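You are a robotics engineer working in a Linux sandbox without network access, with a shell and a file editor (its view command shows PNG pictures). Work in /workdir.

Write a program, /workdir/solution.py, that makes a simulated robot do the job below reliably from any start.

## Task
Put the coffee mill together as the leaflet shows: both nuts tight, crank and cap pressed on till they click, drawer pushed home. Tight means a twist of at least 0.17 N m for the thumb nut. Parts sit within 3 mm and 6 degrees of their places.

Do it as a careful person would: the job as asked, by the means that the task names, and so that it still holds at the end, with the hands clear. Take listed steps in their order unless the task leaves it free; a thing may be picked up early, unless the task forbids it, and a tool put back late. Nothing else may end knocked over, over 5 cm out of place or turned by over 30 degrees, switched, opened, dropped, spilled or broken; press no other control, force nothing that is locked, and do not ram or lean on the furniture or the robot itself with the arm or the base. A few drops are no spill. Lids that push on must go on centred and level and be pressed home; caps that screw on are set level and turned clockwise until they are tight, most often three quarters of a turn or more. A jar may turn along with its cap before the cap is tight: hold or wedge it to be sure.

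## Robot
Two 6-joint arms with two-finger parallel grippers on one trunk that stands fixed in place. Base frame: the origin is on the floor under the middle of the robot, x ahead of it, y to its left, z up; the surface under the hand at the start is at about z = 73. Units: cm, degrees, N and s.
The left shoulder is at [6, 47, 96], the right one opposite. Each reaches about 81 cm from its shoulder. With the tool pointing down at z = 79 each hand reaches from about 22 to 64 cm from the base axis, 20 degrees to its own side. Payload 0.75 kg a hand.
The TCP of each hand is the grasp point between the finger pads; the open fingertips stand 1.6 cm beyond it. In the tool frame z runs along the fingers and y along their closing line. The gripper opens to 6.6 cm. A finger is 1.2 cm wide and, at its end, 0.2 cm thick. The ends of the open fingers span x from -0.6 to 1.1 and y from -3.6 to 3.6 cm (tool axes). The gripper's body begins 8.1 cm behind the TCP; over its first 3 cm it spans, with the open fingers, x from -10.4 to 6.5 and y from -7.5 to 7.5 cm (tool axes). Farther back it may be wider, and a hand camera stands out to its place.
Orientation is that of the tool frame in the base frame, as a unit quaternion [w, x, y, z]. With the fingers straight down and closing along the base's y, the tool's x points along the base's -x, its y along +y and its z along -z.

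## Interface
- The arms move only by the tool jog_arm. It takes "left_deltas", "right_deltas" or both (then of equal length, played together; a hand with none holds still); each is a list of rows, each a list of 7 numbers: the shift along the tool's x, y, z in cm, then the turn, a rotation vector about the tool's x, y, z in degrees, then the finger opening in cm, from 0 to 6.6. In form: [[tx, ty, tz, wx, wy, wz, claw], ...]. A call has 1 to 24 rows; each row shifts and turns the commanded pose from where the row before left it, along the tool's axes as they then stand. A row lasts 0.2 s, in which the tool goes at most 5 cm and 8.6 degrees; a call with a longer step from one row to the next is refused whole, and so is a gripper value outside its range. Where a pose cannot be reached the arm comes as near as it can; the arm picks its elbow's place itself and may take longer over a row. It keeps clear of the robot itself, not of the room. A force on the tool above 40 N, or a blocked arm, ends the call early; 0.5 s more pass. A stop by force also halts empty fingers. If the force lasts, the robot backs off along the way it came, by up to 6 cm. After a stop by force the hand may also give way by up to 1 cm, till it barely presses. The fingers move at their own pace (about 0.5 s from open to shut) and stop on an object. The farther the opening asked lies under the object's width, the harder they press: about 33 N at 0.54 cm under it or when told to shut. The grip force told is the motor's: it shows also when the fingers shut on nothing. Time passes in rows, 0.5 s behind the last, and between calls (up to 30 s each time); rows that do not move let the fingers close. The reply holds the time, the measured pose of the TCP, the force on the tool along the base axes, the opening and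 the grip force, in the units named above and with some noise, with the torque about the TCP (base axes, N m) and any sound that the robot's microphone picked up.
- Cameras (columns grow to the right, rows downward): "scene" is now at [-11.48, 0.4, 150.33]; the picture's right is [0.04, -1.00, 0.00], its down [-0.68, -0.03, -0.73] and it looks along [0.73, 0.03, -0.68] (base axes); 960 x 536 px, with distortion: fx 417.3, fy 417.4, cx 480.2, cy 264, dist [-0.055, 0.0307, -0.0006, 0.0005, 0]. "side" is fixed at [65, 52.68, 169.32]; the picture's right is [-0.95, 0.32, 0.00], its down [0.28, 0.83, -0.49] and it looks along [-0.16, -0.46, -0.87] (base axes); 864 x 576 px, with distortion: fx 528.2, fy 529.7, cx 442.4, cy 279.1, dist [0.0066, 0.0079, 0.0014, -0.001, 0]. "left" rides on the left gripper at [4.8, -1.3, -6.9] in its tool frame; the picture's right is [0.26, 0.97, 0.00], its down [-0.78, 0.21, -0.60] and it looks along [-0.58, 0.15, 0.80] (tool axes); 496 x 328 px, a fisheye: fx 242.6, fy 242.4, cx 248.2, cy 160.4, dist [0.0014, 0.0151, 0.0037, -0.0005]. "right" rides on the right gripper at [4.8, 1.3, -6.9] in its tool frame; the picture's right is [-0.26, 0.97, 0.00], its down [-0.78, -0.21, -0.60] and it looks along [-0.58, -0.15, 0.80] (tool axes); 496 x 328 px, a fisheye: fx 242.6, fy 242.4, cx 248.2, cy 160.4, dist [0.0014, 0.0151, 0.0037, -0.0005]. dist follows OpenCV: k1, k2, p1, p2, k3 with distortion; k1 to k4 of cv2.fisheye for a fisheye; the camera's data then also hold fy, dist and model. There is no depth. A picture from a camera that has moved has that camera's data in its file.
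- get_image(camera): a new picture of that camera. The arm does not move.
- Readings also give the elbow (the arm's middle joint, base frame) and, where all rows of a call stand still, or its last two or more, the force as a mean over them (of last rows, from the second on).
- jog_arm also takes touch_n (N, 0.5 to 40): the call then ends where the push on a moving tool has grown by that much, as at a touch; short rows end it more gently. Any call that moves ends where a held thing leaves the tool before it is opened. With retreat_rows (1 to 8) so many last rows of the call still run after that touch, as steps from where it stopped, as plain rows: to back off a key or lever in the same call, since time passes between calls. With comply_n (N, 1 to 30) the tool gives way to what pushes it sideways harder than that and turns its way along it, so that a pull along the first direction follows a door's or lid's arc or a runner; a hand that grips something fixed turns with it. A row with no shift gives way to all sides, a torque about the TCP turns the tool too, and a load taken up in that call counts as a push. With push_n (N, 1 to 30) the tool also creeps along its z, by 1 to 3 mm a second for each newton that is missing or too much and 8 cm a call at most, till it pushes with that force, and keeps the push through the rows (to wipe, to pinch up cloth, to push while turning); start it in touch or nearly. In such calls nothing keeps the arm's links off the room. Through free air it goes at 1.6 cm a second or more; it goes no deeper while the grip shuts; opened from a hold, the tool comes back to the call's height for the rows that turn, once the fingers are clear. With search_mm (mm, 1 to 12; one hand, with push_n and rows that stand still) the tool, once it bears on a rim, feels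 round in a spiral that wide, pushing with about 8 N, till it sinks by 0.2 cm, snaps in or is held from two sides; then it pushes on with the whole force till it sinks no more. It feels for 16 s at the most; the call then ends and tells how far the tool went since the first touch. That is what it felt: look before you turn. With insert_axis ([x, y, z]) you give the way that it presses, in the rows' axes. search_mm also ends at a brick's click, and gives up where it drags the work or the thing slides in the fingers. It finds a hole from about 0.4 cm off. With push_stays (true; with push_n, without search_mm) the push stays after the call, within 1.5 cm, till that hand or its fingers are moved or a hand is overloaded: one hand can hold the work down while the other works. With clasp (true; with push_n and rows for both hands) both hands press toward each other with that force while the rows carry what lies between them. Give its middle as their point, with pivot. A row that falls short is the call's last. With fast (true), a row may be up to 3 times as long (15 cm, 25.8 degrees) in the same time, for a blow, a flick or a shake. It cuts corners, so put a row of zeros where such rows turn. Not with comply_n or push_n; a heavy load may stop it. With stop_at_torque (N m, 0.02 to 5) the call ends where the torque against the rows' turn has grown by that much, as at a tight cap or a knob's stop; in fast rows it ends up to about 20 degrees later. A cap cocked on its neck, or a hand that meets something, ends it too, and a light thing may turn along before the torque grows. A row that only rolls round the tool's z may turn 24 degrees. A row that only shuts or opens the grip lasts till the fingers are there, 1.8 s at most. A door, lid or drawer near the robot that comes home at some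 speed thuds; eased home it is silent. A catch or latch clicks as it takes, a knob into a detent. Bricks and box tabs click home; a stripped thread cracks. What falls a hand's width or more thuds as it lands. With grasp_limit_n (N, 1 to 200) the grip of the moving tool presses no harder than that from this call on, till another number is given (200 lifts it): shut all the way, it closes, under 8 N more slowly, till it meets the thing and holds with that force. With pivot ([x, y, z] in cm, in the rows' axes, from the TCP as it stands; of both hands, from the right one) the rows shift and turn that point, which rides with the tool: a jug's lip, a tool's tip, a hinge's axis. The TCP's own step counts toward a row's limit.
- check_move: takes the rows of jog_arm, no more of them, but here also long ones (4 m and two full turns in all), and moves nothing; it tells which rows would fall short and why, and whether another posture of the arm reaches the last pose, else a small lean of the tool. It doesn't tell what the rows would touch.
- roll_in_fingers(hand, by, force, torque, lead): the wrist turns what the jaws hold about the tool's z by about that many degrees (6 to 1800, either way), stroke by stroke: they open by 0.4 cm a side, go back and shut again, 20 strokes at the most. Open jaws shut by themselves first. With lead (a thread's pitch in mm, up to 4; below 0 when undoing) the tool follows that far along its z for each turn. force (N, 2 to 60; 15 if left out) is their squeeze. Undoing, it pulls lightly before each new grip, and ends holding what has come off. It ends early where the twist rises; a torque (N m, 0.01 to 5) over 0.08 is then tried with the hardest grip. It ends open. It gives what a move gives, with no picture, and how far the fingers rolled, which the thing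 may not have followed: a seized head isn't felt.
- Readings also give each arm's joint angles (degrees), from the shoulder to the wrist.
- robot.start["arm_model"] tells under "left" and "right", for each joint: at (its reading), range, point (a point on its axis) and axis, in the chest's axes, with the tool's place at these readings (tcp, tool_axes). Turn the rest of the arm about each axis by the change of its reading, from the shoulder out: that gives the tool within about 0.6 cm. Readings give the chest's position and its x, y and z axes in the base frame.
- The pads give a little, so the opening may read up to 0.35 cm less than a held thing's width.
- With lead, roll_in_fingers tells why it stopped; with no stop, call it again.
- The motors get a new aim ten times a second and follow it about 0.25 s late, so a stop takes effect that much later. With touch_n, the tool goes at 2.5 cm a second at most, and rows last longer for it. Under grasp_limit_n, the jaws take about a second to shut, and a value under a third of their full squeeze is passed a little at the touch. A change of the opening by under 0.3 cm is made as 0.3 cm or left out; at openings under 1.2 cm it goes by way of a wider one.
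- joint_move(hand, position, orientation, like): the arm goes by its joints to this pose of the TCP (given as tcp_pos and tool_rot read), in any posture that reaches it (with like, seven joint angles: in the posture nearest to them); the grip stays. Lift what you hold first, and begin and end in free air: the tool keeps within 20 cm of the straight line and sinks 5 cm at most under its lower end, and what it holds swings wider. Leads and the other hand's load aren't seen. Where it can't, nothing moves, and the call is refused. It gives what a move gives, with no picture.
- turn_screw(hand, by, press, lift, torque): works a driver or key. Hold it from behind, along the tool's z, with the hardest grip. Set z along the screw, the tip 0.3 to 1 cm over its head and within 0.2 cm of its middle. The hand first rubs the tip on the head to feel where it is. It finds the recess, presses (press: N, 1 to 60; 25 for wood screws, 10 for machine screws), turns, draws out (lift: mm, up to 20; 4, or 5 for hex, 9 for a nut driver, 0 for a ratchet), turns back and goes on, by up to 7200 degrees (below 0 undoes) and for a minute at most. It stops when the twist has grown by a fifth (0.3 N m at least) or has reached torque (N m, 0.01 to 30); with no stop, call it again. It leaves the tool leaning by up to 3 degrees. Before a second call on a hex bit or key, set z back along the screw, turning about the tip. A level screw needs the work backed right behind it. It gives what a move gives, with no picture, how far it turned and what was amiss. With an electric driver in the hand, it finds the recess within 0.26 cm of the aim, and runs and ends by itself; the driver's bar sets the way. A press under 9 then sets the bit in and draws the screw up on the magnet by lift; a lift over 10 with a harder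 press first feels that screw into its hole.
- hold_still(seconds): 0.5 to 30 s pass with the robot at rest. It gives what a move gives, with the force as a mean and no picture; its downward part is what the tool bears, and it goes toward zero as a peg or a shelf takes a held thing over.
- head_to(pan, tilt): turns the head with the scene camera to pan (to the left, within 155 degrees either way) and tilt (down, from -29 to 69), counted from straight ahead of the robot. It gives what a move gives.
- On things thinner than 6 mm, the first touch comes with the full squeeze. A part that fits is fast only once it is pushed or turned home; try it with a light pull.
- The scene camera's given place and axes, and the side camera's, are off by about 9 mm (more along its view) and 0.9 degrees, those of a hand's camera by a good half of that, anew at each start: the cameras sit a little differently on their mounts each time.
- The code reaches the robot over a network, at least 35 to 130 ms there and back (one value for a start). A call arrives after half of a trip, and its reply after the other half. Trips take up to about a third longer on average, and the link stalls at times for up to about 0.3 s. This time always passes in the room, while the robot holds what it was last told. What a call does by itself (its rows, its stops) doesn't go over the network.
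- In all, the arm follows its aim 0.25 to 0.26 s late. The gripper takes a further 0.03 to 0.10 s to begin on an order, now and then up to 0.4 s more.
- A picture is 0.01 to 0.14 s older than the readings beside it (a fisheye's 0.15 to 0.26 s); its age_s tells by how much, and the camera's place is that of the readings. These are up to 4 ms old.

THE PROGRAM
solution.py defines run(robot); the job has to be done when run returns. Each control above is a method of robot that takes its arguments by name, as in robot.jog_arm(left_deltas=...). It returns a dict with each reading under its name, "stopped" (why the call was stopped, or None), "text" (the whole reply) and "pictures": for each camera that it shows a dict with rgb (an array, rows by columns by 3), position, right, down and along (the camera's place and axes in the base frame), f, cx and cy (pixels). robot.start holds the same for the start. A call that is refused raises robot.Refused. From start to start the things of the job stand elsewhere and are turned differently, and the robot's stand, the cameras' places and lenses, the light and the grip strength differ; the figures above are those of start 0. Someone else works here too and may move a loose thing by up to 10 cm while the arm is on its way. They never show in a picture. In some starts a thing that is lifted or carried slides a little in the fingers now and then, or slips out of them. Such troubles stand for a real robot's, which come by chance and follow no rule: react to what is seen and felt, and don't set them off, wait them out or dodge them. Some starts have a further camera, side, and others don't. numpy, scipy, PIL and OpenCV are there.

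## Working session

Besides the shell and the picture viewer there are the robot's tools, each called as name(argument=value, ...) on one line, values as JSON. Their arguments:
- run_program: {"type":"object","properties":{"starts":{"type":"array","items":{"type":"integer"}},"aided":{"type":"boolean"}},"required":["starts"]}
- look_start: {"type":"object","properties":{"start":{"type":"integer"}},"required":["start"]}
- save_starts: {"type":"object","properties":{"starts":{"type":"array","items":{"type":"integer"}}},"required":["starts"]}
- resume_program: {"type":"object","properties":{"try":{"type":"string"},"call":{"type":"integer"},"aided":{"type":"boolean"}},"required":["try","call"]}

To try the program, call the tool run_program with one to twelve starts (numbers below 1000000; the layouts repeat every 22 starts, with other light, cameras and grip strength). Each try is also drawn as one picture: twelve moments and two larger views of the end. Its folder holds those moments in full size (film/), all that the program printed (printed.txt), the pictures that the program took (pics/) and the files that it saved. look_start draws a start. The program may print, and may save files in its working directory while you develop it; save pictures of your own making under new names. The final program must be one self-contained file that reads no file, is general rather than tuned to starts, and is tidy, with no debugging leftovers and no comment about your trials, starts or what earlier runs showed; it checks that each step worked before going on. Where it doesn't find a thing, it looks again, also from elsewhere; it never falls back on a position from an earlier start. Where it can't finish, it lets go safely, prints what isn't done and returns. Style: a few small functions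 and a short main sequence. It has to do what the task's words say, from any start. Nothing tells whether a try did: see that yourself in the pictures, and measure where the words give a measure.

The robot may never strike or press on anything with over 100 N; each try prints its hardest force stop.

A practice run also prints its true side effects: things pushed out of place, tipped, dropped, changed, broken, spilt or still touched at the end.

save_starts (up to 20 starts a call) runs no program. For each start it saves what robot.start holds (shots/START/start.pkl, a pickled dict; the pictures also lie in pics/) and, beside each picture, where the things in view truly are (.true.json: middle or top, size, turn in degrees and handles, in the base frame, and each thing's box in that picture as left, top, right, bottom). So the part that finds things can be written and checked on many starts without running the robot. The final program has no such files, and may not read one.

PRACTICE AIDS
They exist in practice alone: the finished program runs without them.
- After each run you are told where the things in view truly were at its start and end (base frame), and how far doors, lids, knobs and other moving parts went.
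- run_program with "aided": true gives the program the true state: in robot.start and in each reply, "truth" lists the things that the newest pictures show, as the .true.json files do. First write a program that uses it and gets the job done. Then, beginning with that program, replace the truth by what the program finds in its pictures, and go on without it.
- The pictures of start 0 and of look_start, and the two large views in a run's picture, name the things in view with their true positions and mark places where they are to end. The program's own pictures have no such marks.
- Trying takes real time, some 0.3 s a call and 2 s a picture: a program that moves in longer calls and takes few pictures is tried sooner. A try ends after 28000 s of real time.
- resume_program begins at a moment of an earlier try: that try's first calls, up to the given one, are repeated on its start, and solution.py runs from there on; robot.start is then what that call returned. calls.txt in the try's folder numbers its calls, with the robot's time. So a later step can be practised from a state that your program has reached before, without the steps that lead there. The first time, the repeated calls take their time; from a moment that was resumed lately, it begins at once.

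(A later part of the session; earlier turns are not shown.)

```bash
cd /workdir; cat src/g_job.py
```

```text
# ---------------------------------------------------------------- handling one part


def is_holding(arm, width):
    return -0.55 < arm.gap - width < 0.35


def pick(bench, arm, part, grasp, hand):
    """Takes the part with this grasp and lifts it."""
    held, width = inv(part.world()) @ hand, part.kind.widths[grasp]
    arm.grip(opening(width))
    backs = np.outer([-3.5, -2, 0], axis_z(hand)) + np.outer([1.5, 2.5, 3], Z)
    q = arm.joints_for(shift(backs + 1.5 * Z) @ hand)
    choice = np.argmax(np.minimum(bench.room(arm, q), 0.8) - (strain(q) > 1.5))
    back = backs[choice]
    bench.travel(arm, q[choice])
    part.tried.append(hand)
    views = list(part.views)
    for away, reach in ((back, 20), (1.1 * Z, 10)):
        arm.move_straight(shift(away) @ arm.corrected(part.world() @ held))
        views.append(bench.snap(arm))
        poses = [part.pose, recentre(views[-1], part, reach)]
        if best_fit([(views[-1], part.loosen((0.3, 2)))], part, poses, (6, 4, 3, 2)) < 0.3:
            raise Trouble(f"the {part.kind.name} is not where it was")
        arm.hand.pose, part.pose = part.anchor @ inv(part.pose) @ arm.hand.pose, part.anchor
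        fit([(view, part.loosen((1, 2))) for view in views], (3, 2, 2))
    hand = arm.corrected(part.world() @ held)
    if not arm.ease(hand, tolerance=0.15, give=0.5):
        arm.relax()
    if norm(place(hand) - arm.position()) < 0.5:
        arm.grip(0)
    if not is_holding(arm, width):
        arm.grip(opening(width))
        arm.withdraw(4 * Z)
        raise Trouble(f"the fingers missed the {part.kind.name}")
    part.pose, part.parent, arm.load, arm.width = inv(arm.hand.pose) @ part.world(), arm.hand, part, width
    pinch = carry(part.pose @ held, np.zeros(3))
    part.pose = shift(-pinch[1] * Y) @ part.pose
    lift(bench, arm)
    part.held_support = 0.55
    study_load(bench, arm)


def to_go(bench, part):
    """How far the part is from its goal: along its way there, and aside from that."""
    offset = place(inv(bench.mill.world()) @ part.world()) - place(part.goal)
    return offset @ part.kind.way, norm(np.cross(offset, part.kind.way))


def lift(bench, arm):
    """Takes the load up, or off the mill by the way that it goes on; lets go of one that is stuck."""
    kind, start, (left, aside) = arm.load.kind, arm.position(), to_go(bench, arm.load)
    with contextlib.suppress(Trouble):
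        if aside < 1.2 and left < kind.gates[0] + 1:
            arm.withdraw((kind.gates[0] + 2 - left) * bench.mill.world()[:3, :3] @ kind.way)
        arm.withdraw(4 * Z)
    if norm(arm.position() - start) < 2:
        let_go(arm)
        raise Trouble(f"the {kind.name} is stuck")


def study_load(bench, arm):
    """Checks that the load is still in the fingers and sees how it sits there, even if it has slid."""
    part = arm.load
    if not is_holding(arm, arm.width):
        raise Trouble(f"the {part.kind.name} slipped out of the fingers")
    view, was = bench.snap(arm), part.pose
    support = fit([(view, part.loosen((0.2, 0.1, 0.2, 1.5, 3, 1.5)))], (6, 4, 3, 2))
    seen, pivot = part.pose, shift(Z)
    if support < 0.8 * part.held_support:
        slid = [shift([x, 0, z]) @ pivot @ spin(Y, a) @ inv(pivot) @ was
                for x, z, a in itertools.product((-0.7, 0, 0.7), (-0.4, 0.3, 1), (-12, 0, 12))]
        if best_fit([(view, part.loosen((1, 0.1, 1, 2, 15, 2)))], part, slid, (12, 8, 6, 4)) < support + 0.05:
            part.pose = seen
    part.held_support = max(support, part.support)
    return view


def let_go(arm):
    """Opens the fingers; the load stays where it is."""
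    part = arm.load
    part.pose, part.parent, arm.load = part.world(), None, None
    arm.relax()
    arm.grip(opening(arm.width))


def hand_for(bench, arm, poses, shifts, extra=0.0):
    """The best hand pose that puts the load at one of the poses, or at one that is as good; each may cost extra."""
    part = arm.load
    hands = (np.reshape(poses, (-1, 1, 4, 4)) @ part.kind.turns @ inv(part.pose)).reshape(-1, 4, 4)
    costs = bench.hand_costs(arm, hands, opening(arm.width), shifts, bench.things(but=part) + bench.furniture, -0.3)
    if costs.min() == np.inf:
        raise Trouble(f"the {part.kind.name} sits badly in the fingers")
    return hands[(costs.reshape(-1, len(part.kind.turns)).T + extra).T.argmin()]


def set_down(bench, arm, poses):
    """Lays the load on the table in one of the poses; where the hand needs that, a little tipped."""
    kind, tips = arm.load.kind, np.array([0, 7, -7, 14, -14, 24, -24])
    options = [resting(kind, spin(axis, tip) @ pose, np.r_[carry(pose, kind.shape.middle)[:2], place(bench.board.pose)[2] + TABLE])
               for pose in poses for axis in (X, Y) for tip in tips]
    hand = hand_for(bench, arm, options, [0.4 * Z, 4 * Z], np.tile(0.25 * np.abs(tips), 2 * len(poses)))
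    bench.travel(arm, arm.joints_for(shift(4 * Z) @ hand))
    arm.move_straight(shift(Z) @ hand)
    arm.ease(shift(-0.5 * Z) @ hand, tolerance=0.1, pace=0.25, give=0.3)
    let_go(arm)
    arm.withdraw(4 * Z)


def shove(bench, step):
    """Pushes the box to the left by so many cm, with two fingertips on its side wall."""
    arm, way = bench.arms[int(step > 0)], np.sign(step) * bench.mill.world()[:3, 1]
    tilts, rolls = np.mgrid[30:80:4, 0:181:180].reshape(2, -1)
    hands = shift(place(bench.mill.world()) + 3.2 * Z - 5.9 * way) @ aim(bearing(way), tilts, rolls) @ shift(-FINGERTIP * Z)
    costs = bench.hand_costs(arm, hands, 6, [-way, 4 * Z - 2 * way], bench.things() + bench.furniture)
    costs += strain(arm.joints_for(shift(abs(step) * way) @ hands))
    if costs.min() == np.inf:
        raise Trouble("there is no room to push the box aside")
    hand = hands[costs.argmin()]
    bench.park(bench.other(arm))
    arm.grip(6)
    bench.travel(arm, arm.joints_for(shift(4 * Z - 2 * way) @ hand))
    arm.move_straight(shift(-way) @ hand)
    arm.move_straight(shift(abs(step) * way) @ hand, pace=0.4)
    bench.mill.pose = bench.mill.pose @ shift(step * Y)
    arm.withdraw(2 * Z - 3 * way)


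def make_way(bench, part):
    """Where the box keeps both hands from the part, shoves it aside by as little as will do."""
    start, options = bench.mill.pose, []
    others = np.concatenate([carry(other.world(), other.kind.skin) for other in bench.loose()])
    for step in (0, 4, -4, 6, -6, 8, -8):
        bench.mill.pose = start @ shift(step * Y)
        if not step or distances(others, [bench.mill]).min() > 0.5 and options[0][0] > 7:
            cost = min(bench.grasp_costs(arm, part, part.world(), LIFTS)[0].min() for arm in bench.arms)
            options.append((cost + 0.5 * abs(step), abs(step), step))
    bench.mill.pose, step = start, min(options)[2]
    if step:
        shove(bench, step)
        locate(bench, part)


def put_back(bench):
    """Brings the box back to where it stood, if it has been shoved aside."""
    for _ in range(3):
        overview(bench)
        if abs(place(bench.mill.pose)[1]) < 2:
            return
        shove(bench, -place(bench.mill.pose)[1])
    raise Trouble("the box would not go back to its place")


def fetch(bench, part):
    """Gets the part, just located, into a hand that can seat it, by way of the table if need be."""
    make_way(bench, part)
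    for toll in (1.5, 2.5, 4, 8):
        goal = bench.mill.world() @ part.goal
        arm, grasp, hand, pose = bench.plan(part, goal, toll)
        bench.park(bench.other(arm))
        pick(bench, arm, part, grasp, hand)
        if pose is goal:
            return arm
        set_down(bench, arm, [pose])
        part.tried.clear()
        locate(bench, part)
    raise Trouble(f"the {part.kind.name} would not come to lie right")


# ---------------------------------------------------------------- putting a part in its place


PLAY = {SPINDLE: (0.04, 0.04, 0.02, 1, 1, 1), NUT: (0.02, 0.02, 0.15, 0.1, 0.1, 0.1),    # of parts that are built in
        CRANK: (0.12, 2), CAP: (0.12, 1), DRAWER: (0.2, 2)}


def watch(bench, arm, point, goal):
    """Posts the other hand, clear of the load's way to goal, so that its camera sees point past this hand's fingers."""
    other, ahead = bench.other(arm), np.cross(arm.hand.pose[:3, 1], Z)
    ahead, toward = bearing(ahead * np.sign(ahead @ axis_z(arm.hand.pose))), bearing(point - other.shoulder)
    sight = (toward, 45) if arm.load.kind is DRAWER else (min((ahead + 110, ahead - 110), key=lambda a: abs(wrap(a - toward))), 15)
    arm.claim = arm.joints_for(shift(np.outer([0.3, 0.6, 1], place(goal) - place(arm.load.world()))) @ arm.hand.anchor)
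    other.grip(WIDE_OPEN)
    q = bench.viewpoint(other, point, *sight, 14)
    arm.claim = []
    if q is None:
        bench.park(other)
    else:
        bench.travel(other, q)


def track(bench, views, *bodies):
    """Fits the box, which may have slid, the parts on it, which have some play, and these bodies to the views."""
    bench.mill.loosen((0.2, 0.2, 0.01, 0.01, 0.01, 1))
    for part in bench.seated():
        part.loosen(PLAY.get(part.kind, (0.06, 0.06, 0.02, 0.3, 0.3, 1))).anchor = part.seat
    fit(itertools.product(views, [bench.mill, *bench.seated(), *bodies]), (6, 4, 4, 3, 2, 2))
    for body in (bench.mill, *bench.seated()):
        body.loosen(None)
    if not views or bench.mill.support < 0.25:
        raise Trouble("the box is not where it was")


def measure(bench, arm, seat, gate=0.0):
    """Sees from both hands how the load stands to its seat.

    Returns the seat by the arm's readings, lined up with the spindle as it leans at the gate, and the distance left.
    """
    part = arm.load
    views = [study_load(bench, arm), bench.snap(bench.other(arm))]
    track(bench, views, part.loosen((0.3, 4) if part.kind is DRAWER else (0.15, 0.05, 0.15, 1, 2, 1)))
    left = (place(inv(bench.mill.world()) @ part.world()) - place(seat)) @ part.kind.way
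    if gate and place(seat)[2] + gate > 12:
        seat = shift(carry(bench.seated()[0].pose, (place(seat)[2] + gate - BOX_TOP) * Z) * [1, 1, 0]) @ seat
    return arm.corrected(bench.mill.world() @ seat), left


def pass_gate(bench, arm, seat, gate):
    """Lines the load up over a narrow place and takes it through, feeling for the way where it catches."""
    part, goal = arm.load, bench.mill.world() @ seat
    hover, near, through = [shift((gate + above) * Z) for above in (1.2, 0.35, -0.5)]
    watch(bench, arm, place(goal) + gate * Z, shift(max(gate - 3.2, 0) * Z) @ goal)
    for attempt in range(5):
        if attempt or norm(place(hover @ goal) - place(part.world())) > 1.5:
            arm.move_straight(hover @ goal @ inv(part.pose))
        arm.ease(near @ measure(bench, arm, seat, gate)[0], part.pose, Z, 0.07)
        free = arm.ease(through @ measure(bench, arm, seat, gate)[0], part.pose, Z, 0.06, 0.2)
        goal, left = measure(bench, arm, seat, gate)
        if left > gate - 0.3 and not free:
            arm.feel_for_hole()
            goal, left = measure(bench, arm, seat, gate)
        if left < gate - 0.25:
            return
    raise Trouble(f"the {part.kind.name} would not go on")


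def slot_in(bench, arm, seat, gate):
    """Takes the drawer into its opening corner first: slewed, it goes on till it touches, aside to the jamb, and in."""
    part, goal, side = arm.load, bench.mill.world() @ seat, np.sign(arm.shoulder[1])
    way, across = np.array([DRAWER.way, side * Y]) @ bench.mill.world()[:3, :3].T
    hover, near, touch = [shift((gate + out) * way + 0.45 * across + up * Z) for out, up in ((1.5, 0.7), (0.65, 0.25), (-0.2, -0.1))]
    slew = spin(Z, 6 * side)
    watch(bench, arm, place(goal) + gate * way, shift((gate - 4) * way) @ goal)
    for _ in range(4):
        arm.move_straight(hover @ goal @ slew @ inv(part.pose))
        arm.ease(near @ measure(bench, arm, seat)[0] @ slew, part.pose, way, 0.08)
        arm.ease(touch @ measure(bench, arm, seat)[0] @ slew, part.pose, way, 0.1, 0.2, 0.3)
        arm.ease(shift(-across - 0.1 * way) @ arm.hand.anchor @ part.pose, part.pose, across, 0.3, 0.2, 0.3)
        arm.ease(shift(-way) @ arm.hand.anchor @ part.pose, part.pose, way, 0.2, 0.25, 0.5)
        goal, left = measure(bench, arm, seat)
        if left < gate - 0.4:
            return
    raise Trouble("the drawer would not go in")


def insert(bench, arm):
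    """Takes the load through its gates and on to its seat, as far as it goes in freely."""
    part, kind = arm.load, arm.load.kind
    enter, rise = (slot_in, 1) if kind is DRAWER else (pass_gate, 0)
    way = bench.mill.world()[:3, :3] @ kind.way
    hand = hand_for(bench, arm, bench.mill.world() @ part.goal, seating_shifts(kind))
    seat = inv(bench.mill.world()) @ hand @ part.pose
    bench.travel(arm, arm.joints_for(shift((kind.gates[0] + 3) * way + rise * Z) @ hand))
    for gate in kind.gates:
        enter(bench, arm, seat, gate)
    goal, left = measure(bench, arm, seat)
    for _ in range(8):
        free = arm.ease(shift(max(left - 3, kind.proud - 0.3) * way) @ goal, part.pose, way, 0.15, give=0.6)
        goal, left = measure(bench, arm, seat)
        if left < kind.proud + (0.5 if free else 1.1):
            return
    raise Trouble(f"the {kind.name} stuck on its way to its place")


def sits(bench, part, views):
    """Whether the views show the part in its place, or ready to be screwed or pushed home. If so, it gets a seat."""
    kind, part.pose, part.parent, part.seat = part.kind, part.world(), None, None
    if norm(to_go(bench, part)) > kind.proud + 2:
        return False
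    track(bench, views)
    goals = bench.mill.world() @ shift(kind.proud * kind.way) @ part.goal @ kind.turns
    goal = goals[norm(turn_of(goals @ inv(part.pose)), axis=1).argmin()]
    support = best_fit([(view, part.loosen((0.4, 3))) for view in views], part, [part.pose, goal], (6, 4, 3, 2))
    left, aside = to_go(bench, part)
    if support > 0.3 and -0.3 < left < 0.3 + 1.3 * kind.proud and aside < 0.6 and angle_between(axis_z(part.pose), axis_z(goal)) < 7:
        part.parent = bench.mill
        part.pose = part.seat = shift(np.clip(left, 0, kind.proud) * kind.way) @ part.goal
    return part.seat is not None


def build_in(bench, part):
    """Fetches the part, puts it in its place and makes sure that it sits."""
    locate(bench, part)
    if sits(bench, part, part.views):
        return
    arm = fetch(bench, part)
    arm.clicked = bench.other(arm).clicked = False
    insert(bench, arm)
    let_go(arm)
    arm.withdraw(4 * bench.mill.world()[:3, :3] @ part.kind.way)
    if not sits(bench, part, [bench.snap(hand) for hand in bench.arms]):
        raise Trouble(f"the {part.kind.name} does not sit in its place")


# ---------------------------------------------------------------- pushing, pressing and screwing parts home


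def drawer_gap(bench, drawer):
    """Looks at the drawer from both sides and tells how far it stands out."""
    front = carry(bench.mill.world(), np.array([-8.5, 0, 3]))
    views = []
    for arm in bench.arms:
        arm.grip(WIDE_OPEN)
        views += bench.look(arm, front, -60 * np.sign(arm.shoulder[1]), 40, 19)
    track(bench, views)
    poses = shift(np.outer(np.arange(0, 6, 0.4), DRAWER.way)) @ drawer.goal
    if best_fit([(view, drawer.loosen((2, 0.1, 0.1, 0.3, 0.5, 0.5))) for view in views], drawer, poses, (6, 4, 3)) < 0.25:
        raise Trouble("the drawer was not made out")
    return to_go(bench, drawer)[0]


def push_home(bench, drawer):
    """Pushes the drawer against its stop by its front, with the fingers to either side of the knob."""
    left = to_go(bench, drawer)[0]
    for _ in range(3):
        way, hands = bench.mill.world()[:3, :3] @ DRAWER.way, bench.mill.world() @ drawer.goal @ DRAWER.grasps[DRAWER.seating]
        shifts, bodies = np.outer([-0.8, left + 3], way), bench.things(but=drawer) + bench.furniture
        costs = np.array([bench.hand_costs(arm, hands, 2.6, shifts, bodies) for arm in bench.arms])
        side, grasp = np.unravel_index(costs.argmin(), costs.shape)
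        arm, hand = bench.arms[side], hands[grasp]
        bench.park(bench.other(arm))
        arm.grip(2.6)
        bench.travel(arm, arm.joints_for(shift((left + 3) * way + 2 * Z) @ hand))
        arm.move_straight(shift((left + 2) * way) @ hand)
        arm.ease(shift(-1.8 * way) @ hand, way=way, tolerance=0.2, give=0.6)
        arm.relax()
        arm.withdraw(4 * way + Z)
        drawer.pose = drawer.seat = drawer.goal
        left = drawer_gap(bench, drawer)
        if left < 0.2:
            return
    raise Trouble("the drawer did not go home")


def bearing_poses(bench, arm, spots, azimuths, gap):
    """Hand poses in which the fingertips' lower corner bears on these spots; that corner; and their costs."""
    tilts = bench.random.uniform(15, 60, len(spots))
    corners = spin(Z, bench.random.choice([0, 180], len(spots))) @ shift([0.5, 0, FINGERTIP])
    hands = shift(spots) @ aim(azimuths, tilts) @ inv(corners)
    return hands, corners, bench.hand_costs(arm, hands, gap, [0.4 * Z, 4 * Z], bench.things() + bench.furniture) + 0.02 * tilts


def press_home(bench, part):
    """Presses the cap, or the crank to either side of the spindle, with the fingertips until it clicks."""
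    gap, top = (1.2, 1.22 * Z) if part.kind is CRANK else (0, 1.8 * Z)
    if any(arm.clicked for arm in bench.arms):
        return
    spots = np.tile(carry(part.world(), top), (300, 1))
    options = [(arm, *bearing_poses(bench, arm, spots, bench.random.uniform(-40, 40, 300), gap)) for arm in bench.arms]
    arm, hands, corners, costs = min(options, key=lambda option: option[3].min())
    hand, corner = hands[costs.argmin()], corners[costs.argmin()]
    bench.park(bench.other(arm))
    arm.grip(3)
    bench.travel(arm, arm.joints_for(shift(4 * Z) @ hand))
    arm.move_straight(shift(2 * Z) @ hand)
    track(bench, [bench.snap(arm)])
    goal = shift(place(arm.corrected(part.world() @ shift(top))) - spots[0]) @ hand @ corner
    arm.ease(shift(0.8 * Z) @ goal, corner, tolerance=0.08)
    arm.grip(gap)
    arm.ease(shift(-0.6 * Z) @ goal, corner, tolerance=0.08, pace=0.2, give=0.4)
    arm.press(corner, Z, 34)
    arm.withdraw(4 * Z)
    if not arm.clicked:
        raise Trouble(f"the {part.kind.name} did not click")


def swing(bench, arm, nut):
    """The best clockwise run of grasps round the nut, in the nut's frame, and its merit; the box may yet slide a little."""
    angles = np.arange(360, 0, -SWING_STEP)
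    grasps = shift(1.15 * Z) @ spin(Y, 180 + np.r_[-60:-23:2, 24:61:2]) @ shift((0.75 - FINGERTIP) * Z)
    grasps = spin(Z, angles) @ grasps[:, None]
    hands = bench.mill.world() @ nut.goal @ grasps.reshape(-1, 4, 4)
    costs = bench.hand_costs(arm, hands, NUT_OPENING, [0 * Z, 0.8 * Z], bench.things(but=nut) + bench.furniture)
    costs += np.minimum(strain(arm.joints_for(shift(1.2 * unit(nut.centre() - arm.shoulder)) @ hands)), 2)
    costs = np.tile(costs.reshape(len(grasps), -1), 2)
    merits = np.array([[count / (1 + (np.max(costs[:, first:first + count + 1], axis=1) / 2.5) ** 3) * (count > 1)
                        for first in range(len(angles))] for count in range(6)])
    count, first, lean = np.unravel_index(merits.argmax(), merits.shape)
    return np.roll(grasps[lean], -first, 0)[:count + 1], merits.max()


def hold_down(bench, arm):
    """Presses the box onto the board with the shut fingers."""
    spots = carry(bench.mill.world(), np.c_[bench.random.uniform(-4.9, 4.9, (4000, 2)), np.full(4000, BOX_TOP)])
    spots = spots[distances(spots + 0.5 * Z, bench.seated()) > 1.3]
    azimuths = bearing(spots - arm.shoulder) + bench.random.uniform(-50, 50, len(spots))
    hands, _, costs = bearing_poses(bench, arm, spots, azimuths, 0)
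    for i in np.flatnonzero(costs < np.inf):
        centres, radii = arm.balls(arm.joints_for(hands[i]), 0)
        costs[i] += 3 * np.exp(0.5 - (bench.apart(arm, centres) - radii).min() / 2)
    if costs.min() > 9:
        raise Trouble("there is no room to hold the box")
    hand = hands[costs.argmin()]
    arm.grip(0)
    bench.travel(arm, arm.joints_for(shift(4 * Z) @ hand))
    arm.move_straight(shift(Z) @ hand)
    arm.ease(shift(-0.8 * Z) @ hand, give=0.5)
    arm.follow([arm.q], force=-22 * Z)


def stroke(arm, hands, claw, force):
    """Swings the hand through these poses with this claw. Returns the twist at the end, or None where it lost hold."""
    if norm(place(hands[0]) - arm.position()) > 0.25:
        arm.ease(hands[0], tolerance=0.15)
    if norm(place(hands[0]) - arm.position()) > 0.6:
        raise Trouble("the hand cannot get at the thumb nut")
    with contextlib.suppress(Trouble):
        arm.follow(arm.joints_for(hands[1:]), 20, claw, force)
        return arm.torque[2] if claw or is_holding(arm, 2.4) else None


def turn_until_tight(bench, arm, nut, grasps):
    """Turns the nut stroke by stroke. Three strokes with open fingers first show what twist the arm reads by itself."""
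    twists, first = [], 0
    for count in range(9 * 360 // (SWING_STEP * (len(grasps) - 1))):
        if count % 5 == 0:
            track(bench, [bench.snap(arm)])
            height = np.clip(to_go(bench, nut)[0], 0, NUT.proud)
            nut.seat = shift(height * Z) @ nut.goal
            hands = arm.corrected(bench.mill.world() @ nut.seat) @ grasps
        twists.append(stroke(arm, hands[first:], 0 if count > 2 else NUT_OPENING, -5 * Z * (count > 2 and height > 0.5)))
        if twists[-1] is None or nut.support < 0.3:
            raise Trouble("the fingers lost hold of the thumb nut")
        rises = (np.array(twists[-20:]) - np.median(twists[:3])) * (height < 0.25)
        first = -3 if rises[-1] > SNUG else 0
        arm.follow(arm.joints_for(hands[first:-1][::-1]), 20, NUT_OPENING)
        if np.sum(rises > TIGHT) >= 3 or np.sum(rises > SNUG) >= 14:
            return
    raise Trouble("the thumb nut did not come tight")


def screw_down(bench, nut):
    """Tightens the nut with one hand while the other holds the box down."""
    arm, (grasps, merit) = max(((arm, swing(bench, arm, nut)) for arm in bench.arms), key=lambda option: option[1][1])
    if not merit:
        raise Trouble("there is no room to turn the thumb nut")
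    holder, hands = bench.other(arm), bench.mill.world() @ nut.seat @ grasps
    arm.grip(NUT_OPENING)
    bench.park(arm)
    bench.park(holder)
    arm.claim = arm.joints_for(hands)
    hold_down(bench, holder)
    arm.claim = []
    bench.travel(arm, arm.joints_for(shift(4 * Z) @ hands[0]))
    arm.move_straight(shift(1.5 * Z) @ hands[0])
    turn_until_tight(bench, arm, nut, grasps)
    for hand in (arm, holder):
        hand.relax()
        hand.withdraw(4 * Z)


NUT_OPENING, SWING_STEP = 3.4, 8
SNUG, TIGHT = 0.11, 0.21                      # N m that are read once the fingers slip round the nut, and once it is surely tight
FINISH = {NUT: screw_down, CRANK: press_home, CAP: press_home, DRAWER: push_home}


# ---------------------------------------------------------------- the job


def recover(bench):
    """Takes both hands clear; what one of them still holds is set down on the table."""
    for arm in bench.arms:
        arm.claim = []
        arm.relax()
        if arm.load and is_holding(arm, arm.width):
            lift(bench, arm)
            continue
        if arm.load:
            let_go(arm)
        if bench.room(arm, arm.q[None])[0] < 1.5:
            arm.grip(arm.gap + 0.8 * (arm.claw == 0))
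            arm.withdraw(2 * Z - 2.5 * axis_z(arm.hand.anchor))
    for arm in sorted(bench.arms, key=lambda arm: arm.load is not None):
        if arm.load:
            set_down(bench, arm, bench.stopovers(arm.load, [rest for rest in arm.load.kind.rests if rest[2, 2] > -0.5]))
        bench.park(arm)


def assemble(bench, part):
    """Builds the part in, unless it sits from an earlier attempt, and screws, presses or pushes it home."""
    if part.seat is not None:
        overview(bench)
        sits(bench, part, look_closely(bench, part))
    if part.seat is None:
        build_in(bench, part)
    if part.kind in FINISH:
        FINISH[part.kind](bench, part)
    part.pose = part.seat = part.goal


def persist(bench, step, *arguments):
    """Does a step; where it goes wrong, clears up and begins it anew."""
    for attempt in range(7):
        try:
            if attempt:
                recover(bench)
            return step(bench, *arguments)
        except (Trouble, bench.robot.Refused) as trouble:
            print(f"Setback: {trouble}.")
    raise Trouble("too many setbacks")


def run(robot):
    bench, done = Bench(robot), 0
    try:
        persist(bench, get_ready)
        persist(bench, survey)
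        for done, part in enumerate(bench.parts):
            persist(bench, assemble, part)
        done += 1
        persist(bench, put_back)
        print("The mill is put together.")
    except Trouble:
        print(f"Stopped. Not done: {', '.join(part.kind.name for part in bench.parts[done:]) or 'putting the box back'}.")
        with contextlib.suppress(Trouble):
            persist(bench, recover)
```

```bash
cd /workdir; cat src/a_geom.py src/b_parts.py src/c_vision.py
```

```text
import contextlib
import functools
import itertools

import cv2
import numpy as np
from scipy.optimize import least_squares
from scipy.sparse.csgraph import shortest_path
from scipy.spatial import ConvexHull
from scipy.spatial.distance import cdist
from scipy.spatial.transform import Rotation

# ---------------------------------------------------------------- poses (4 x 4 matrices; cm and degrees)

X, Y, Z = np.eye(3)
inv, norm = np.linalg.inv, np.linalg.norm


def unit(v):
    return v / (norm(v, axis=-1, keepdims=True) + 1e-12)


def wrap(angle):
    return (angle + 180) % 360 - 180


def bearing(v):
    return np.degrees(np.arctan2(v[..., 1], v[..., 0]))


def angle_between(a, b):
    return np.degrees(np.arccos(np.clip((unit(a) * unit(b)).sum(-1), -1, 1)))


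def shift(v):
    v = np.asarray(v, float)
    T = np.tile(np.eye(4), v.shape[:-1] + (1, 1))
    T[..., :3, 3] = v
    return T


def turn(vector):
    """The pose that turns by this rotation vector."""
    vector = np.asarray(vector, float)
    T = shift(np.zeros_like(vector))
    T[..., :3, :3] = Rotation.from_rotvec(vector.reshape(-1, 3), degrees=True).as_matrix().reshape(T.shape[:-2] + (3, 3))
    return T


def spin(axis, angle):
    return turn(np.multiply.outer(angle, axis))


def turn_of(T):
    vector = Rotation.from_matrix(T[..., :3, :3].reshape(-1, 3, 3)).as_rotvec(degrees=True)
    return vector.reshape(T.shape[:-2] + (3,))


def place(T):
    return T[..., :3, 3]


def axis_z(T):
    return T[..., :3, 2]


def carry(T, points):
    return points @ np.swapaxes(T[..., :3, :3], -1, -2) + (T[:3, 3] if T.ndim == 2 else T[..., None, :3, 3])


def nudge(T, step):
    """T shifted by step[:3] and turned about its own origin by step[3:], both along the outer axes."""
    return shift(place(T) + step[..., :3]) @ turn(step[..., 3:]) @ shift(-place(T)) @ T


def difference(goal, T):
    """The step by which nudge takes T to goal."""
    return np.concatenate([place(goal) - place(T), turn_of(goal @ inv(T))], -1)


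def aim(azimuth, tilt, roll=0.0):
    """The turn of a tool that points down, leans by tilt toward azimuth and is rolled about itself."""
    return spin(Z, azimuth) @ spin(Y, 180 - np.asarray(tilt, float)) @ spin(Z, roll)


# ---------------------------------------------------------------- solids


class Lathe:
    """A solid of revolution about its z; the (r, z) outline runs counter-clockwise."""

    def __init__(self, paint, outline, at=np.eye(4)):
        self.paint, self.at, self.back = paint, at, inv(at)
        self.a = np.array(outline, float)
        self.d = np.roll(self.a, -1, 0) - self.a
        self.d[self.d[:, 1] == 0, 1] = 2e-3
        self.n = unit(self.d[:, ::-1] * [1, -1])
        self.wall = self.a[:, 0] + self.d[:, 0] / 2 > 0
        around = spin(Z, np.arange(0, 360, 15.0))[:, :3, 0]
        self.corners = np.concatenate([r * around + z * Z for r, z in self.a])

    def edges(self, eye, step):
        """Points, tangents and validity of the creases and contours that face the eye."""
        parts = []
        for i, (r, z) in enumerate(self.a):
            if r > 0:
                phi = np.linspace(0, 2 * np.pi, max(8, int(2 * np.pi * r / step)), endpoint=False)
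                out = np.stack([np.cos(phi), np.sin(phi), 0 * phi], 1)
                p = r * out + z * Z
                front = [((n[0] * out + n[1] * Z) * (eye - p)).sum(1) > 0 for n in self.n[[i - 1, i]]]
                sharp = self.n[i - 1] @ self.n[i] < 0.75
                parts.append((p, np.cross(Z, out), (front[0] ^ front[1]) | (front[0] & sharp)))
            if self.wall[i] and self.n[i, 0] > 0.2:
                cosine = (self.n[i] @ (r, z - eye[2])) / (self.n[i, 0] * np.hypot(*eye[:2]) + 1e-9)
                count = max(1, int(norm(self.d[i]) / step + 0.5))
                rz = self.a[i] + self.d[i] * ((np.arange(count) + 0.5) / count)[:, None]
                for sign in (-1, 1):
                    phi = np.arctan2(eye[1], eye[0]) + sign * np.arccos(np.clip(cosine, -1, 1))
                    plane = np.array([[np.cos(phi), np.sin(phi), 0], Z])
                    parts.append((rz @ plane, np.tile(unit(self.d[i]) @ plane, (count, 1)), np.full(count, abs(cosine) < 1)))
        return [np.concatenate(column) for column in zip(*parts)]

    def hit(self, eye, rays):
        """The multiple of each ray at which it first meets the solid."""
        (r, z), (dr, dz) = self.a[self.wall].T, self.d[self.wall].T
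        u, v = r * dz + dr * (eye[2] - z), dr * rays[:, 2:]
        a = dz ** 2 * (rays[:, :2] ** 2).sum(1, keepdims=True) - v * v
        b = dz ** 2 * (rays[:, :2] @ eye[:2])[:, None] - u * v
        with np.errstate(invalid="ignore", divide="ignore"):
            root = np.sqrt(b * b - a * (dz ** 2 * (eye[:2] @ eye[:2]) - u * u))
            t = np.stack([(root - b) / a, (-root - b) / a])
            along = (eye[2] + t * rays[:, 2:] - z) / dz
            return np.where((t > 0) & (along >= 0) & (along <= 1), t, np.inf).min((0, 2))

    def distance(self, points):
        """Signed distance from the solid."""
        r = np.hypot(points[:, 0], points[:, 1])[:, None] - self.a[self.wall, 0]
        z = points[:, 2:] - self.a[self.wall, 1]
        dr, dz = self.d[self.wall].T
        along = np.clip((r * dr + z * dz) / (dr * dr + dz * dz), 0, 1)
        inside = (((z < 0) != (z < dz)) & (r < dr * z / dz)).sum(1) % 2
        return np.sqrt(((r - along * dr) ** 2 + (z - along * dz) ** 2).min(1)) * (1 - 2 * inside)


class Hull:
    """The convex solid round some corners."""

    def __init__(self, paint, corners, at=np.eye(4)):
        self.paint, self.at, self.back, self.corners = paint, at, inv(at), np.array(corners, float)
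        hull = ConvexHull(self.corners)
        self.planes = np.unique(hull.equations.round(6), axis=0)
        self.lines = []
        for i, (face, others) in enumerate(zip(hull.simplices, hull.neighbors)):
            for k, j in enumerate(others):
                normals = hull.equations[[i, j], :3]
                if i < j and normals[0] @ normals[1] < 0.9999:
                    self.lines.append((*self.corners[np.delete(face, k)], normals))

    def edges(self, eye, step):
        parts = []
        for a, b, normals in self.lines:
            count = max(1, int(norm(b - a) / step))
            front = normals @ (eye - a) > 0
            shown = front[0] != front[1] or (front[0] and normals[0] @ normals[1] < 0.75)
            parts.append((a + np.outer((np.arange(count) + 0.5) / count, b - a), np.tile(unit(b - a), (count, 1)), np.full(count, shown)))
        return [np.concatenate(column) for column in zip(*parts)]

    def hit(self, eye, rays):
        slope = rays @ self.planes[:, :3].T + 1e-12
        t = -(self.planes[:, :3] @ eye + self.planes[:, 3]) / slope
        enter, leave = np.where(slope < 0, t, -np.inf).max(1), np.where(slope > 0, t, np.inf).min(1)
        return np.where((enter < leave) & (enter > 0), enter, np.inf)

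    def distance(self, points):
        return (points @ self.planes[:, :3].T + self.planes[:, 3]).max(1)


def block(paint, xs, ys, zs, at=np.eye(4)):
    return Hull(paint, list(itertools.product(xs, ys, zs)), at)


class Shape:
    """Solids that move as one; all arguments and results are in the shape's own frame."""

    def __init__(self, *solids):
        self.solids = solids
        self.corners = np.concatenate([carry(s.at, s.corners) for s in solids])
        self.middle = (self.corners.min(0) + self.corners.max(0)) / 2
        self.radius = norm(self.corners - self.middle, axis=1).max()

    def edges(self, eye, step):
        parts = [(s, *s.edges(carry(s.back, eye), step)) for s in self.solids]
        return [np.concatenate(column) for column in zip(*[(carry(s.at, p), t @ s.at[:3, :3].T, ok) for s, p, t, ok in parts])]

    def hits(self, eye, rays):
        """For each solid, the multiple of each ray at which it is met."""
        found = np.full((len(self.solids), len(rays)), np.inf)
        near = norm(np.cross(unit(rays), self.middle - eye), axis=1) < self.radius
        if near.any():
            found[:, near] = [s.hit(carry(s.back, eye), rays[near] @ s.at[:3, :3]) for s in self.solids]
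        return found

    def distance(self, points):
        return np.min([s.distance(carry(s.back, points)) for s in self.solids], 0)


# ---------------------------------------------------------------- the mill and its parts

TABLE, BOARD_TOP, BOX_TOP, STUD_TOP, SPINDLE_TOP = -1.5, 0.0, 7.6, 9.33, 17.6   # heights in the mill's frame
BOARD_X, BOARD_Y = (-14, 12), (-35, 35)
STUDS = [(-4.44, 4.44), (4.44, -4.44)]
FINGERTIP = 1.6

BOARD = Shape(block("board", BOARD_X, BOARD_Y, (TABLE, BOARD_TOP)))
BOX = Shape(block("walnut", (-6.4, 6.4), (-6.4, 6.4), (0, 0.95)),
            *[block("walnut", (-5.6, 5.6), (2.92 * side, 5.6 * side), (0.95, 4.6)) for side in (1, -1)],
            block("walnut", (-5.6, 5.6), (-5.6, 5.6), (4.6, 6.88)),
            block("brass", (-5.62, -5.1), (-3.05, 3.05), (5.14, 6.51)),
            block("walnut", (-5.98, 5.98), (-5.98, 5.98), (6.88, BOX_TOP)),
            Lathe("iron", [(1.35, 0), (2.09, 0), (2.09, 0.72), (1.5, 0.72), (1.35, 0.57)], shift(BOX_TOP * Z)),
            *[Lathe("steel", [(0, 0), (0.29, 0), (0.29, 1.65), (0.21, 1.73), (0, 1.73)], shift([*at, BOX_TOP])) for at in STUDS])


class Kind:
    """A sort of part; its frame has the origin under the middle of the end that goes in first.

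    seats: where it goes, in the mill's frame. gates: distances from there, along `way`, at which it must be lined up.
    turns: turns that leave it as it was. rests: turns in which it lies on a flat top.
    pinches: (point, closing line, width, fit for seating) of the ways to hold it.
    proud: how far it stands out of its seat until it is screwed or pushed home.
    """

    def __init__(self, name, shape, seats, gates, turns, rests, pinches, depths=(0.45, 0.9), way=Z, proud=0.0):
        self.name, self.shape, self.seats, self.gates, self.way, self.proud = name, shape, seats, gates, way, proud
        self.turns, self.rests, self.skin = turns, rests, shape.edges(99 * Z + X, 0.4 * shape.radius)[0]
        grasps = [(shift(point) @ line @ spin(Y, lean) @ shift(Z * (depth - FINGERTIP)), width, seating, depth)
                  for point, line, width, seating in pinches for depth in depths for lean in LEANS]
        self.grasps, self.widths, self.seating, self.depths = map(np.array, zip(*grasps))


LEANS = np.arange(0, 360, 6)
ROUND, HALF, NONE = spin(Z, np.arange(0, 360, 12)), spin(Z, np.array([0, 180])), spin(Z, np.array([0]))
UP, SIDE, DOWN = spin(X, np.array([0, 90, 180]))
ACROSS, ENDWISE = UP, SIDE                                                      # closing lines: along a part's y or z

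SPINDLE = Kind("burr spindle", Shape(
    Lathe("iron", [(0, 0), (1.29, 0), (1.29, 0.79), (0.68, 2.62), (0, 2.62)]),
    Lathe("steel", [(0, 2.62), (0.49, 2.62), (0.49, 7.78), (0.34, 7.78), (0.34, 9.96), (0, 9.96)])),
    [shift(BOX_TOP * Z)], [0.72], ROUND, [UP, spin(X, 95.9)], [(5.2 * Z, ACROSS, 1.0, True)], (1.2,))
RING = Kind("burr ring", Shape(
    Lathe("iron", [(1.46, 0), (2.1, 0), (2.1, 1.57), (1.71, 1.57), (1.4, 1.28)])),
    [shift(8.32 * Z)], [9.28, 1.8], ROUND, [UP, SIDE, DOWN], [(z * Z, ACROSS, 4.1, True) for z in (0.8, 1.1)])
HOPPER = Kind("bean hopper", Shape(
    Lathe("red", [(2.24, 0), (2.61, 0), (2.66, 2), (2.79, 3.2), (2.91, 5.39), (2.64, 5.39), (2.5, 3.2), (2.2, 2)]),
    *[block("red", (2.45 * side, 7.3 * side), (-0.97, 0.97), (0, 0.31)) for side in (1, -1)],
    *[Lathe("red", [(0.33, 0), (0.35, 0), (0.35, 0.315), (0.33, 0.315)], shift(6.28 * side * X)) for side in (1, -1)]),
    [shift(BOX_TOP * Z) @ spin(Z, -45)], [10, 2.27, 1.73], HALF, [UP, spin(X, 86.5), spin(X, -86.5), DOWN],
    [(4.3 * Z, spin(Z, line), 5.68, True) for line in range(0, 180, 15)], (0.9,))
NUT = Kind("thumb nut", Shape(
    Lathe("brass", [(0.32, 0), (0.63, 0), (0.63, 0.43), (1.235, 0.43), (1.235, 1.55), (0.32, 1.55)])),
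    [shift([*at, 8.02]) for at in STUDS], [1.31], ROUND, [UP, SIDE, DOWN],
    [(z * Z, ACROSS, 2.4, True) for z in (0.7, 1.0, 1.2)] + [(0.78 * Z, ENDWISE, 1.55, False)], proud=0.6)
LID = Kind("hopper lid", Shape(
    Lathe("brass", [(0.53, 0), (2.4, 0), (2.4, 0.56), (2.9, 0.56), (2.91, 1.51), (1.0, 1.72), (0.53, 1.72)])),
    [shift(12.4 * Z)], [5.2, 3.0], ROUND, [UP, SIDE, DOWN], [(z * Z, ACROSS, 5.6, True) for z in (0.95, 1.2)])
COLLAR = Kind("setting collar", Shape(
    Lathe("iron", [(0.65, 0), (1.585, 0), (1.585, 1.18), (0.65, 1.18), (0.5, 1.03), (0.5, 0.15)])),
    [shift(14.12 * Z)], [3.48, 1.28], np.concatenate([ROUND, ROUND @ shift(1.18 * Z) @ DOWN]), [UP, SIDE],
    [(z * Z, ACROSS, 3.1, True) for z in (0.6, 0.85)] + [(0.59 * Z, ENDWISE, 1.18, False)])
CRANK = Kind("mill crank", Shape(
    Lathe("steel", [(0.4, 0), (1.0, 0), (1.0, 1.22), (0.4, 1.22)]),
    block("steel", (0.75, 8.1), (-0.59, 0.59), (0.01, 0.4)),
    Lathe("wood", [(0, 0.4), (0.68, 0.4), (1.19, 1.35), (1.19, 2.42), (1.0, 3.24), (0, 3.24)], shift(7.35 * X))),
    [shift(15.38 * Z) @ spin(Z, -90)], [2.22], NONE, [UP, spin(X, 85), spin(X, -85), DOWN @ spin(Y, 14)],
    [(0.95 * Z, spin(Z, line), 2.04, True) for line in range(-30, 31, 15)]
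    + [((7.35, 0, 1.95), spin(Z, line), 2.42, False) for line in range(0, 180, 30)] + [((7.35, 0, 1.62), ENDWISE, 3.24, False)],
    proud=0.2)
CAP = Kind("spindle cap", Shape(
    Lathe("brass", [(0.36, 0), (0.88, 0), (0.89, 1.05), (0.81, 1.52), (0.42, 1.8), (0, 1.8), (0, 1), (0.36, 1)])),
    [shift(16.6 * Z)], [1.0], ROUND, [UP, SIDE, DOWN],
    [(z * Z, ACROSS, 1.8, True) for z in (0.7, 0.95)] + [(0.9 * Z, ENDWISE, 1.8, False)], proud=0.2)
DRAWER = Kind("grounds drawer", Shape(
    block("walnut", (-3.3, 3.3), (-9.09, -8.57), (0, 3.9)),
    *[block("wood", (2.46 * side, 2.8 * side), (-8.57, 0), (0, 3.41)) for side in (1, -1)],
    *[block("wood", (-2.46, 2.46), ys, (0, 3.41)) for ys in ((-8.57, -8.23), (-0.34, 0))],
    block("wood", (-2.46, 2.46), (-8.23, -0.34), (0, 0.34)),
    Lathe("brass", [(0, 0), (0.36, 0), (0.36, 0.98), (0.77, 0.98), (0.77, 2.06), (0.62, 2.21), (0, 2.21)], shift([0, -9.09, 2.06]) @ spin(X, 90))),
    [shift([2.97, 0, 0.95]) @ spin(Z, -90)], [8.57], NONE, [UP],
    [((0, -10.67, 2.06), spin(Z, -90), 1.54, True), ((0, -4.57, 2.6), spin(Z, -90), 5.6, False)], (0.9,), -X, proud=4.2)

STEPS = [(SPINDLE, 0), (RING, 0), (HOPPER, 0), (NUT, 0), (NUT, 1), (LID, 0), (COLLAR, 0), (CRANK, 0), (CAP, 0), (DRAWER, 0)]


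# ---------------------------------------------------------------- fitting shapes to pictures


class Body:
    """A pose, perhaps with a shape and riding on a parent. fit may move it by about `slack` (6 spreads)."""

    def __init__(self, shape, pose, slack=None, parent=None):
        self.shape, self.pose, self.parent = shape, pose, parent
        self.loosen(slack)

    def loosen(self, slack):
        self.anchor, self.slack = self.pose, None if slack is None else np.repeat(np.array(slack, float), 6 // len(slack))
        return self

    def chain(self):
        return [self] + (self.parent.chain() if self.parent else [])

    def world(self):
        return self.parent.world() @ self.pose if self.parent else self.pose


def tones(rgb):
    """Brightness, redness and yellowness, on a scale on which light and shade shift only the first."""
    return np.log(rgb + 25) @ np.float32([[0.35, 1.0, 0.5], [0.45, -1.0, 0.5], [0.2, 0, -1.0]])


def camera_pose(picture):
    T = shift(picture["position"])
    T[:3, :3] = Rotation.from_matrix(np.stack([picture[k] for k in ("right", "down", "along")], 1)).as_matrix()
    return T


class View:
    """A picture, the body of the camera that took it and the bodies that may hide others in it."""

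    def __init__(self, picture, camera, screens=()):
        self.picture, self.camera, self.screens = picture, camera, list(screens)
        self.f, self.fisheye = picture["f"], picture["model"] == "fisheye"
        self.rgb = cv2.GaussianBlur(picture["rgb"].astype(np.float32), (0, 0), 0.7)
        self.size = np.array(self.rgb.shape[1::-1])

    def eye(self):
        return place(self.camera.world())

    def project(self, points):
        x, y, z = np.moveaxis(carry(inv(self.camera.world()), points), -1, 0)
        k, p = self.picture["dist"], self.picture
        if self.fisheye:
            r = np.hypot(x, y) + 1e-9
            theta = np.arctan2(r, z)
            scale = theta * np.polyval([*k[3::-1], 1], np.minimum(theta, 1.5) ** 2) / r
            u, v = x * scale, y * scale
        else:
            x, y = x / np.maximum(z, 1), y / np.maximum(z, 1)
            r2 = x * x + y * y
            scale = np.polyval([k[4], k[1], k[0], 1], r2)
            u = x * scale + 2 * k[2] * x * y + k[3] * (r2 + 2 * x * x)
            v = y * scale + 2 * k[3] * x * y + k[2] * (r2 + 2 * y * y)
        return np.stack([p["f"] * u + p["cx"], p["fy"] * v + p["cy"]], -1)

    def rays(self, pixels):
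        p = self.picture
        matrix = np.array([[p["f"], 0, p["cx"]], [0, p["fy"], p["cy"]], [0, 0, 1]])
        undistort = cv2.fisheye.undistortPoints if self.fisheye else cv2.undistortPoints
        flat = undistort(np.reshape(pixels, (-1, 1, 2)).astype(float), matrix, np.array(p["dist"], float))[:, 0]
        return unit(np.c_[flat, np.ones(len(flat))]) @ self.camera.world()[:3, :3].T

    def point_at(self, pixel, height):
        """The point at this height that shows at this pixel."""
        ray = self.rays(pixel)[0]
        return self.eye() + ray * (height - self.eye()[2]) / min(ray[2], -0.05)

    def covers(self, pixels, margin=4):
        inside = ((pixels > margin) & (pixels < self.size - 1 - margin)).all(-1)
        return inside & (norm(pixels - self.size / 2, axis=-1) < 258 - margin) if self.fisheye else inside

    def sample(self, image, pixels):
        rows = pixels.reshape(len(pixels), -1, 2).astype(np.float32)
        found = cv2.remap(image, rows, None, cv2.INTER_LINEAR, borderMode=cv2.BORDER_REPLICATE)
        return found.reshape(pixels.shape[:-1] + image.shape[2:])

    def unhidden(self, points, bodies):
        rays, clear = points - self.eye(), np.ones(len(points), bool)
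        limit = 1 - 0.12 / norm(rays, axis=1)
        for body in bodies:
            T = body.world()
            clear &= body.shape.hits(carry(inv(T), self.eye()), rays @ T[:3, :3]).min(0) > limit
        return clear

    def outline(self, body, spacing=4):
        """The body's edge points that this view should show, with their tangents, in the body's frame."""
        T = body.world()
        eye = carry(inv(T), self.eye())
        points, tangents, ok = body.shape.edges(eye, spacing * max(8, norm(eye - body.shape.middle)) / self.f)
        ok &= self.covers(self.project(carry(T, points)))
        points, tangents = points[ok], tangents[ok]
        ok = self.unhidden(carry(T, points), {body, *self.screens})
        return points[ok], tangents[ok]

    def trace(self, body, points, tangents):
        """Pixels and unit normals of edge points."""
        pixels = self.project(carry(body.world(), points))
        along = unit(self.project(carry(body.world(), points + 0.01 * tangents)) - pixels)
        return pixels, along[:, ::-1] * [1, -1]

    def contrast(self, pixels, normals, reach):
        """Offsets along the normals in half pixels, and how sharply the tones and the plain values change there."""
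        offsets = np.arange(-2 * reach - 2, 2 * reach + 3) / 2
        line = pixels[:, None] + offsets[:, None] * normals[:, None]
        rgb = sum(self.sample(self.rgb, line + s * normals[:, None, ::-1] * [1, -1]) for s in (-1.3, 0, 1.3)) / 3
        return offsets[2:-2], *[norm(c[:, 3:-1] - c[:, 1:-3], axis=2) * self.covers(line[:, 2:-2], 2) for c in (tones(rgb), rgb)]

    def nearest_edges(self, pixels, normals, reach):
        """How far along its normal each pixel's best edge lies, and how clear that edge is (0 to 1)."""
        offsets, change, plain = self.contrast(pixels, normals, reach)
        left, mid, right, change = plain[:, :-2], plain[:, 1:-1], plain[:, 2:], change[:, 1:-1]
        clarity = np.where((mid > left) & (mid >= right), change ** 2 / (change ** 2 + 0.04 ** 2), 0)
        best = (clarity * change ** 0.25 * np.exp(-(offsets[1:-1] / reach) ** 2)).argmax(1)[:, None]
        left, mid, right, clarity = [np.take_along_axis(a, best, 1)[:, 0] for a in (left, mid, right, clarity)]
        return offsets[1 + best[:, 0]] + 0.25 * np.clip((right - left) / (2 * mid - left - right + 1e-6), -1, 1), clarity


def edge_rows(view, body, points, tangents, free, reach):
    """Derivatives, offsets and clarity of one body's edge points in one view."""
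    pixels, normals = view.trace(body, points, tangents)
    offsets, clarity = view.nearest_edges(pixels, normals, reach)
    points = carry(body.world(), points)
    slope = ((view.project(points + 0.01 * np.eye(3)[:, None]) - pixels) * normals).sum(-1).T / 0.01
    rows = np.zeros((len(points), len(free), 6))
    for i, node in enumerate(free):
        sign = (node in body.chain()) - (node in view.camera.chain())
        if sign:
            axes = node.parent.world()[:3, :3] if node.parent else np.eye(3)
            rows[:, i] = sign * np.hstack([slope @ axes, np.radians(np.cross(points - place(node.world()), slope)) @ axes])
    return rows.reshape(len(points), -1), offsets, clarity


def fit(sightings, reaches=(8, 6, 4, 3, 2, 2)):
    """Moves all loose bodies and cameras of the (view, body) pairs until the bodies' edges lie on the pictures' edges.

    Each body gets `support`, the share of its edge `points` that were found; each loose one `spread`, its covariance.
    """
    sightings = list(sightings)
    free = list(dict.fromkeys(n for v, b in sightings for n in b.chain() + v.camera.chain() if n.slack is not None))
    prior = np.ravel([n.slack for n in free]) ** -2.0
    marks = {body: [] for _, body in sightings}
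    for turn_no, reach in enumerate(reaches):
        if turn_no % 2 == 0:
            outlines = [o for o in [(v, b, *v.outline(b)) for v, b in sightings] if len(o[2])]
        if not outlines:
            break
        found = [edge_rows(*o, free, reach) for o in outlines]
        rows, offsets, clarity = [np.concatenate(column) for column in zip(*found)]
        clarity = clarity * np.concatenate([np.full(len(o[2]), min(1, 120 / len(o[2]))) for o in outlines])
        pull = prior * np.concatenate([difference(n.anchor, n.pose) for n in free])
        step = np.zeros(len(prior))
        for scale in (reach, reach / 2, reach / 4, reach / 4):
            weighted = rows.T * (clarity / (1 + ((offsets - rows @ step) / scale) ** 2) / (0.5 * reach) ** 2)
            information = weighted @ rows + np.diag(prior)
            step = np.linalg.solve(information, weighted @ offsets + pull)
        for i, node in enumerate(free):
            node.pose = nudge(node.pose, step[6 * i:6 * i + 6])
            node.spread = inv(information)[6 * i:6 * i + 6, 6 * i:6 * i + 6]
    for k, outline in enumerate(outlines):
        rows, offsets, clarity = found[k]
        marks[outline[1]].extend(clarity * np.exp(-(offsets - rows @ step) ** 2))
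    for body, mark in marks.items():
        body.points, body.support = len(mark), sum(mark) / (len(mark) + 8)
    return sum(map(sum, marks.values())) / (sum(map(len, marks.values())) + 8)


def slide(view, bodies, reach):
    """The shift in pixels that lays the bodies' outline best on the picture's edges, and the mean clarity there."""
    traces = [view.trace(b, *view.outline(b, 6)) for b in bodies]
    pixels, normals = [np.concatenate(column) for column in zip(*traces)]
    if not len(pixels):
        return np.zeros(2), 0.0
    offsets, change, _ = view.contrast(pixels, normals, int(1.5 * reach) + 1)
    clarity = cv2.GaussianBlur(change ** 2 / (change ** 2 + 0.06 ** 2), (9, 1), 0)
    grid = np.mgrid[-reach:reach + 1, -reach:reach + 1].reshape(2, -1).T
    score = np.take_along_axis(clarity, np.rint(2 * (normals @ grid.T - offsets[0])).astype(int), 1).mean(0)
    best = (score * (1 - 0.1 * (grid ** 2).sum(1) / reach ** 2)).argmax()
    return grid[best], score[best]
```

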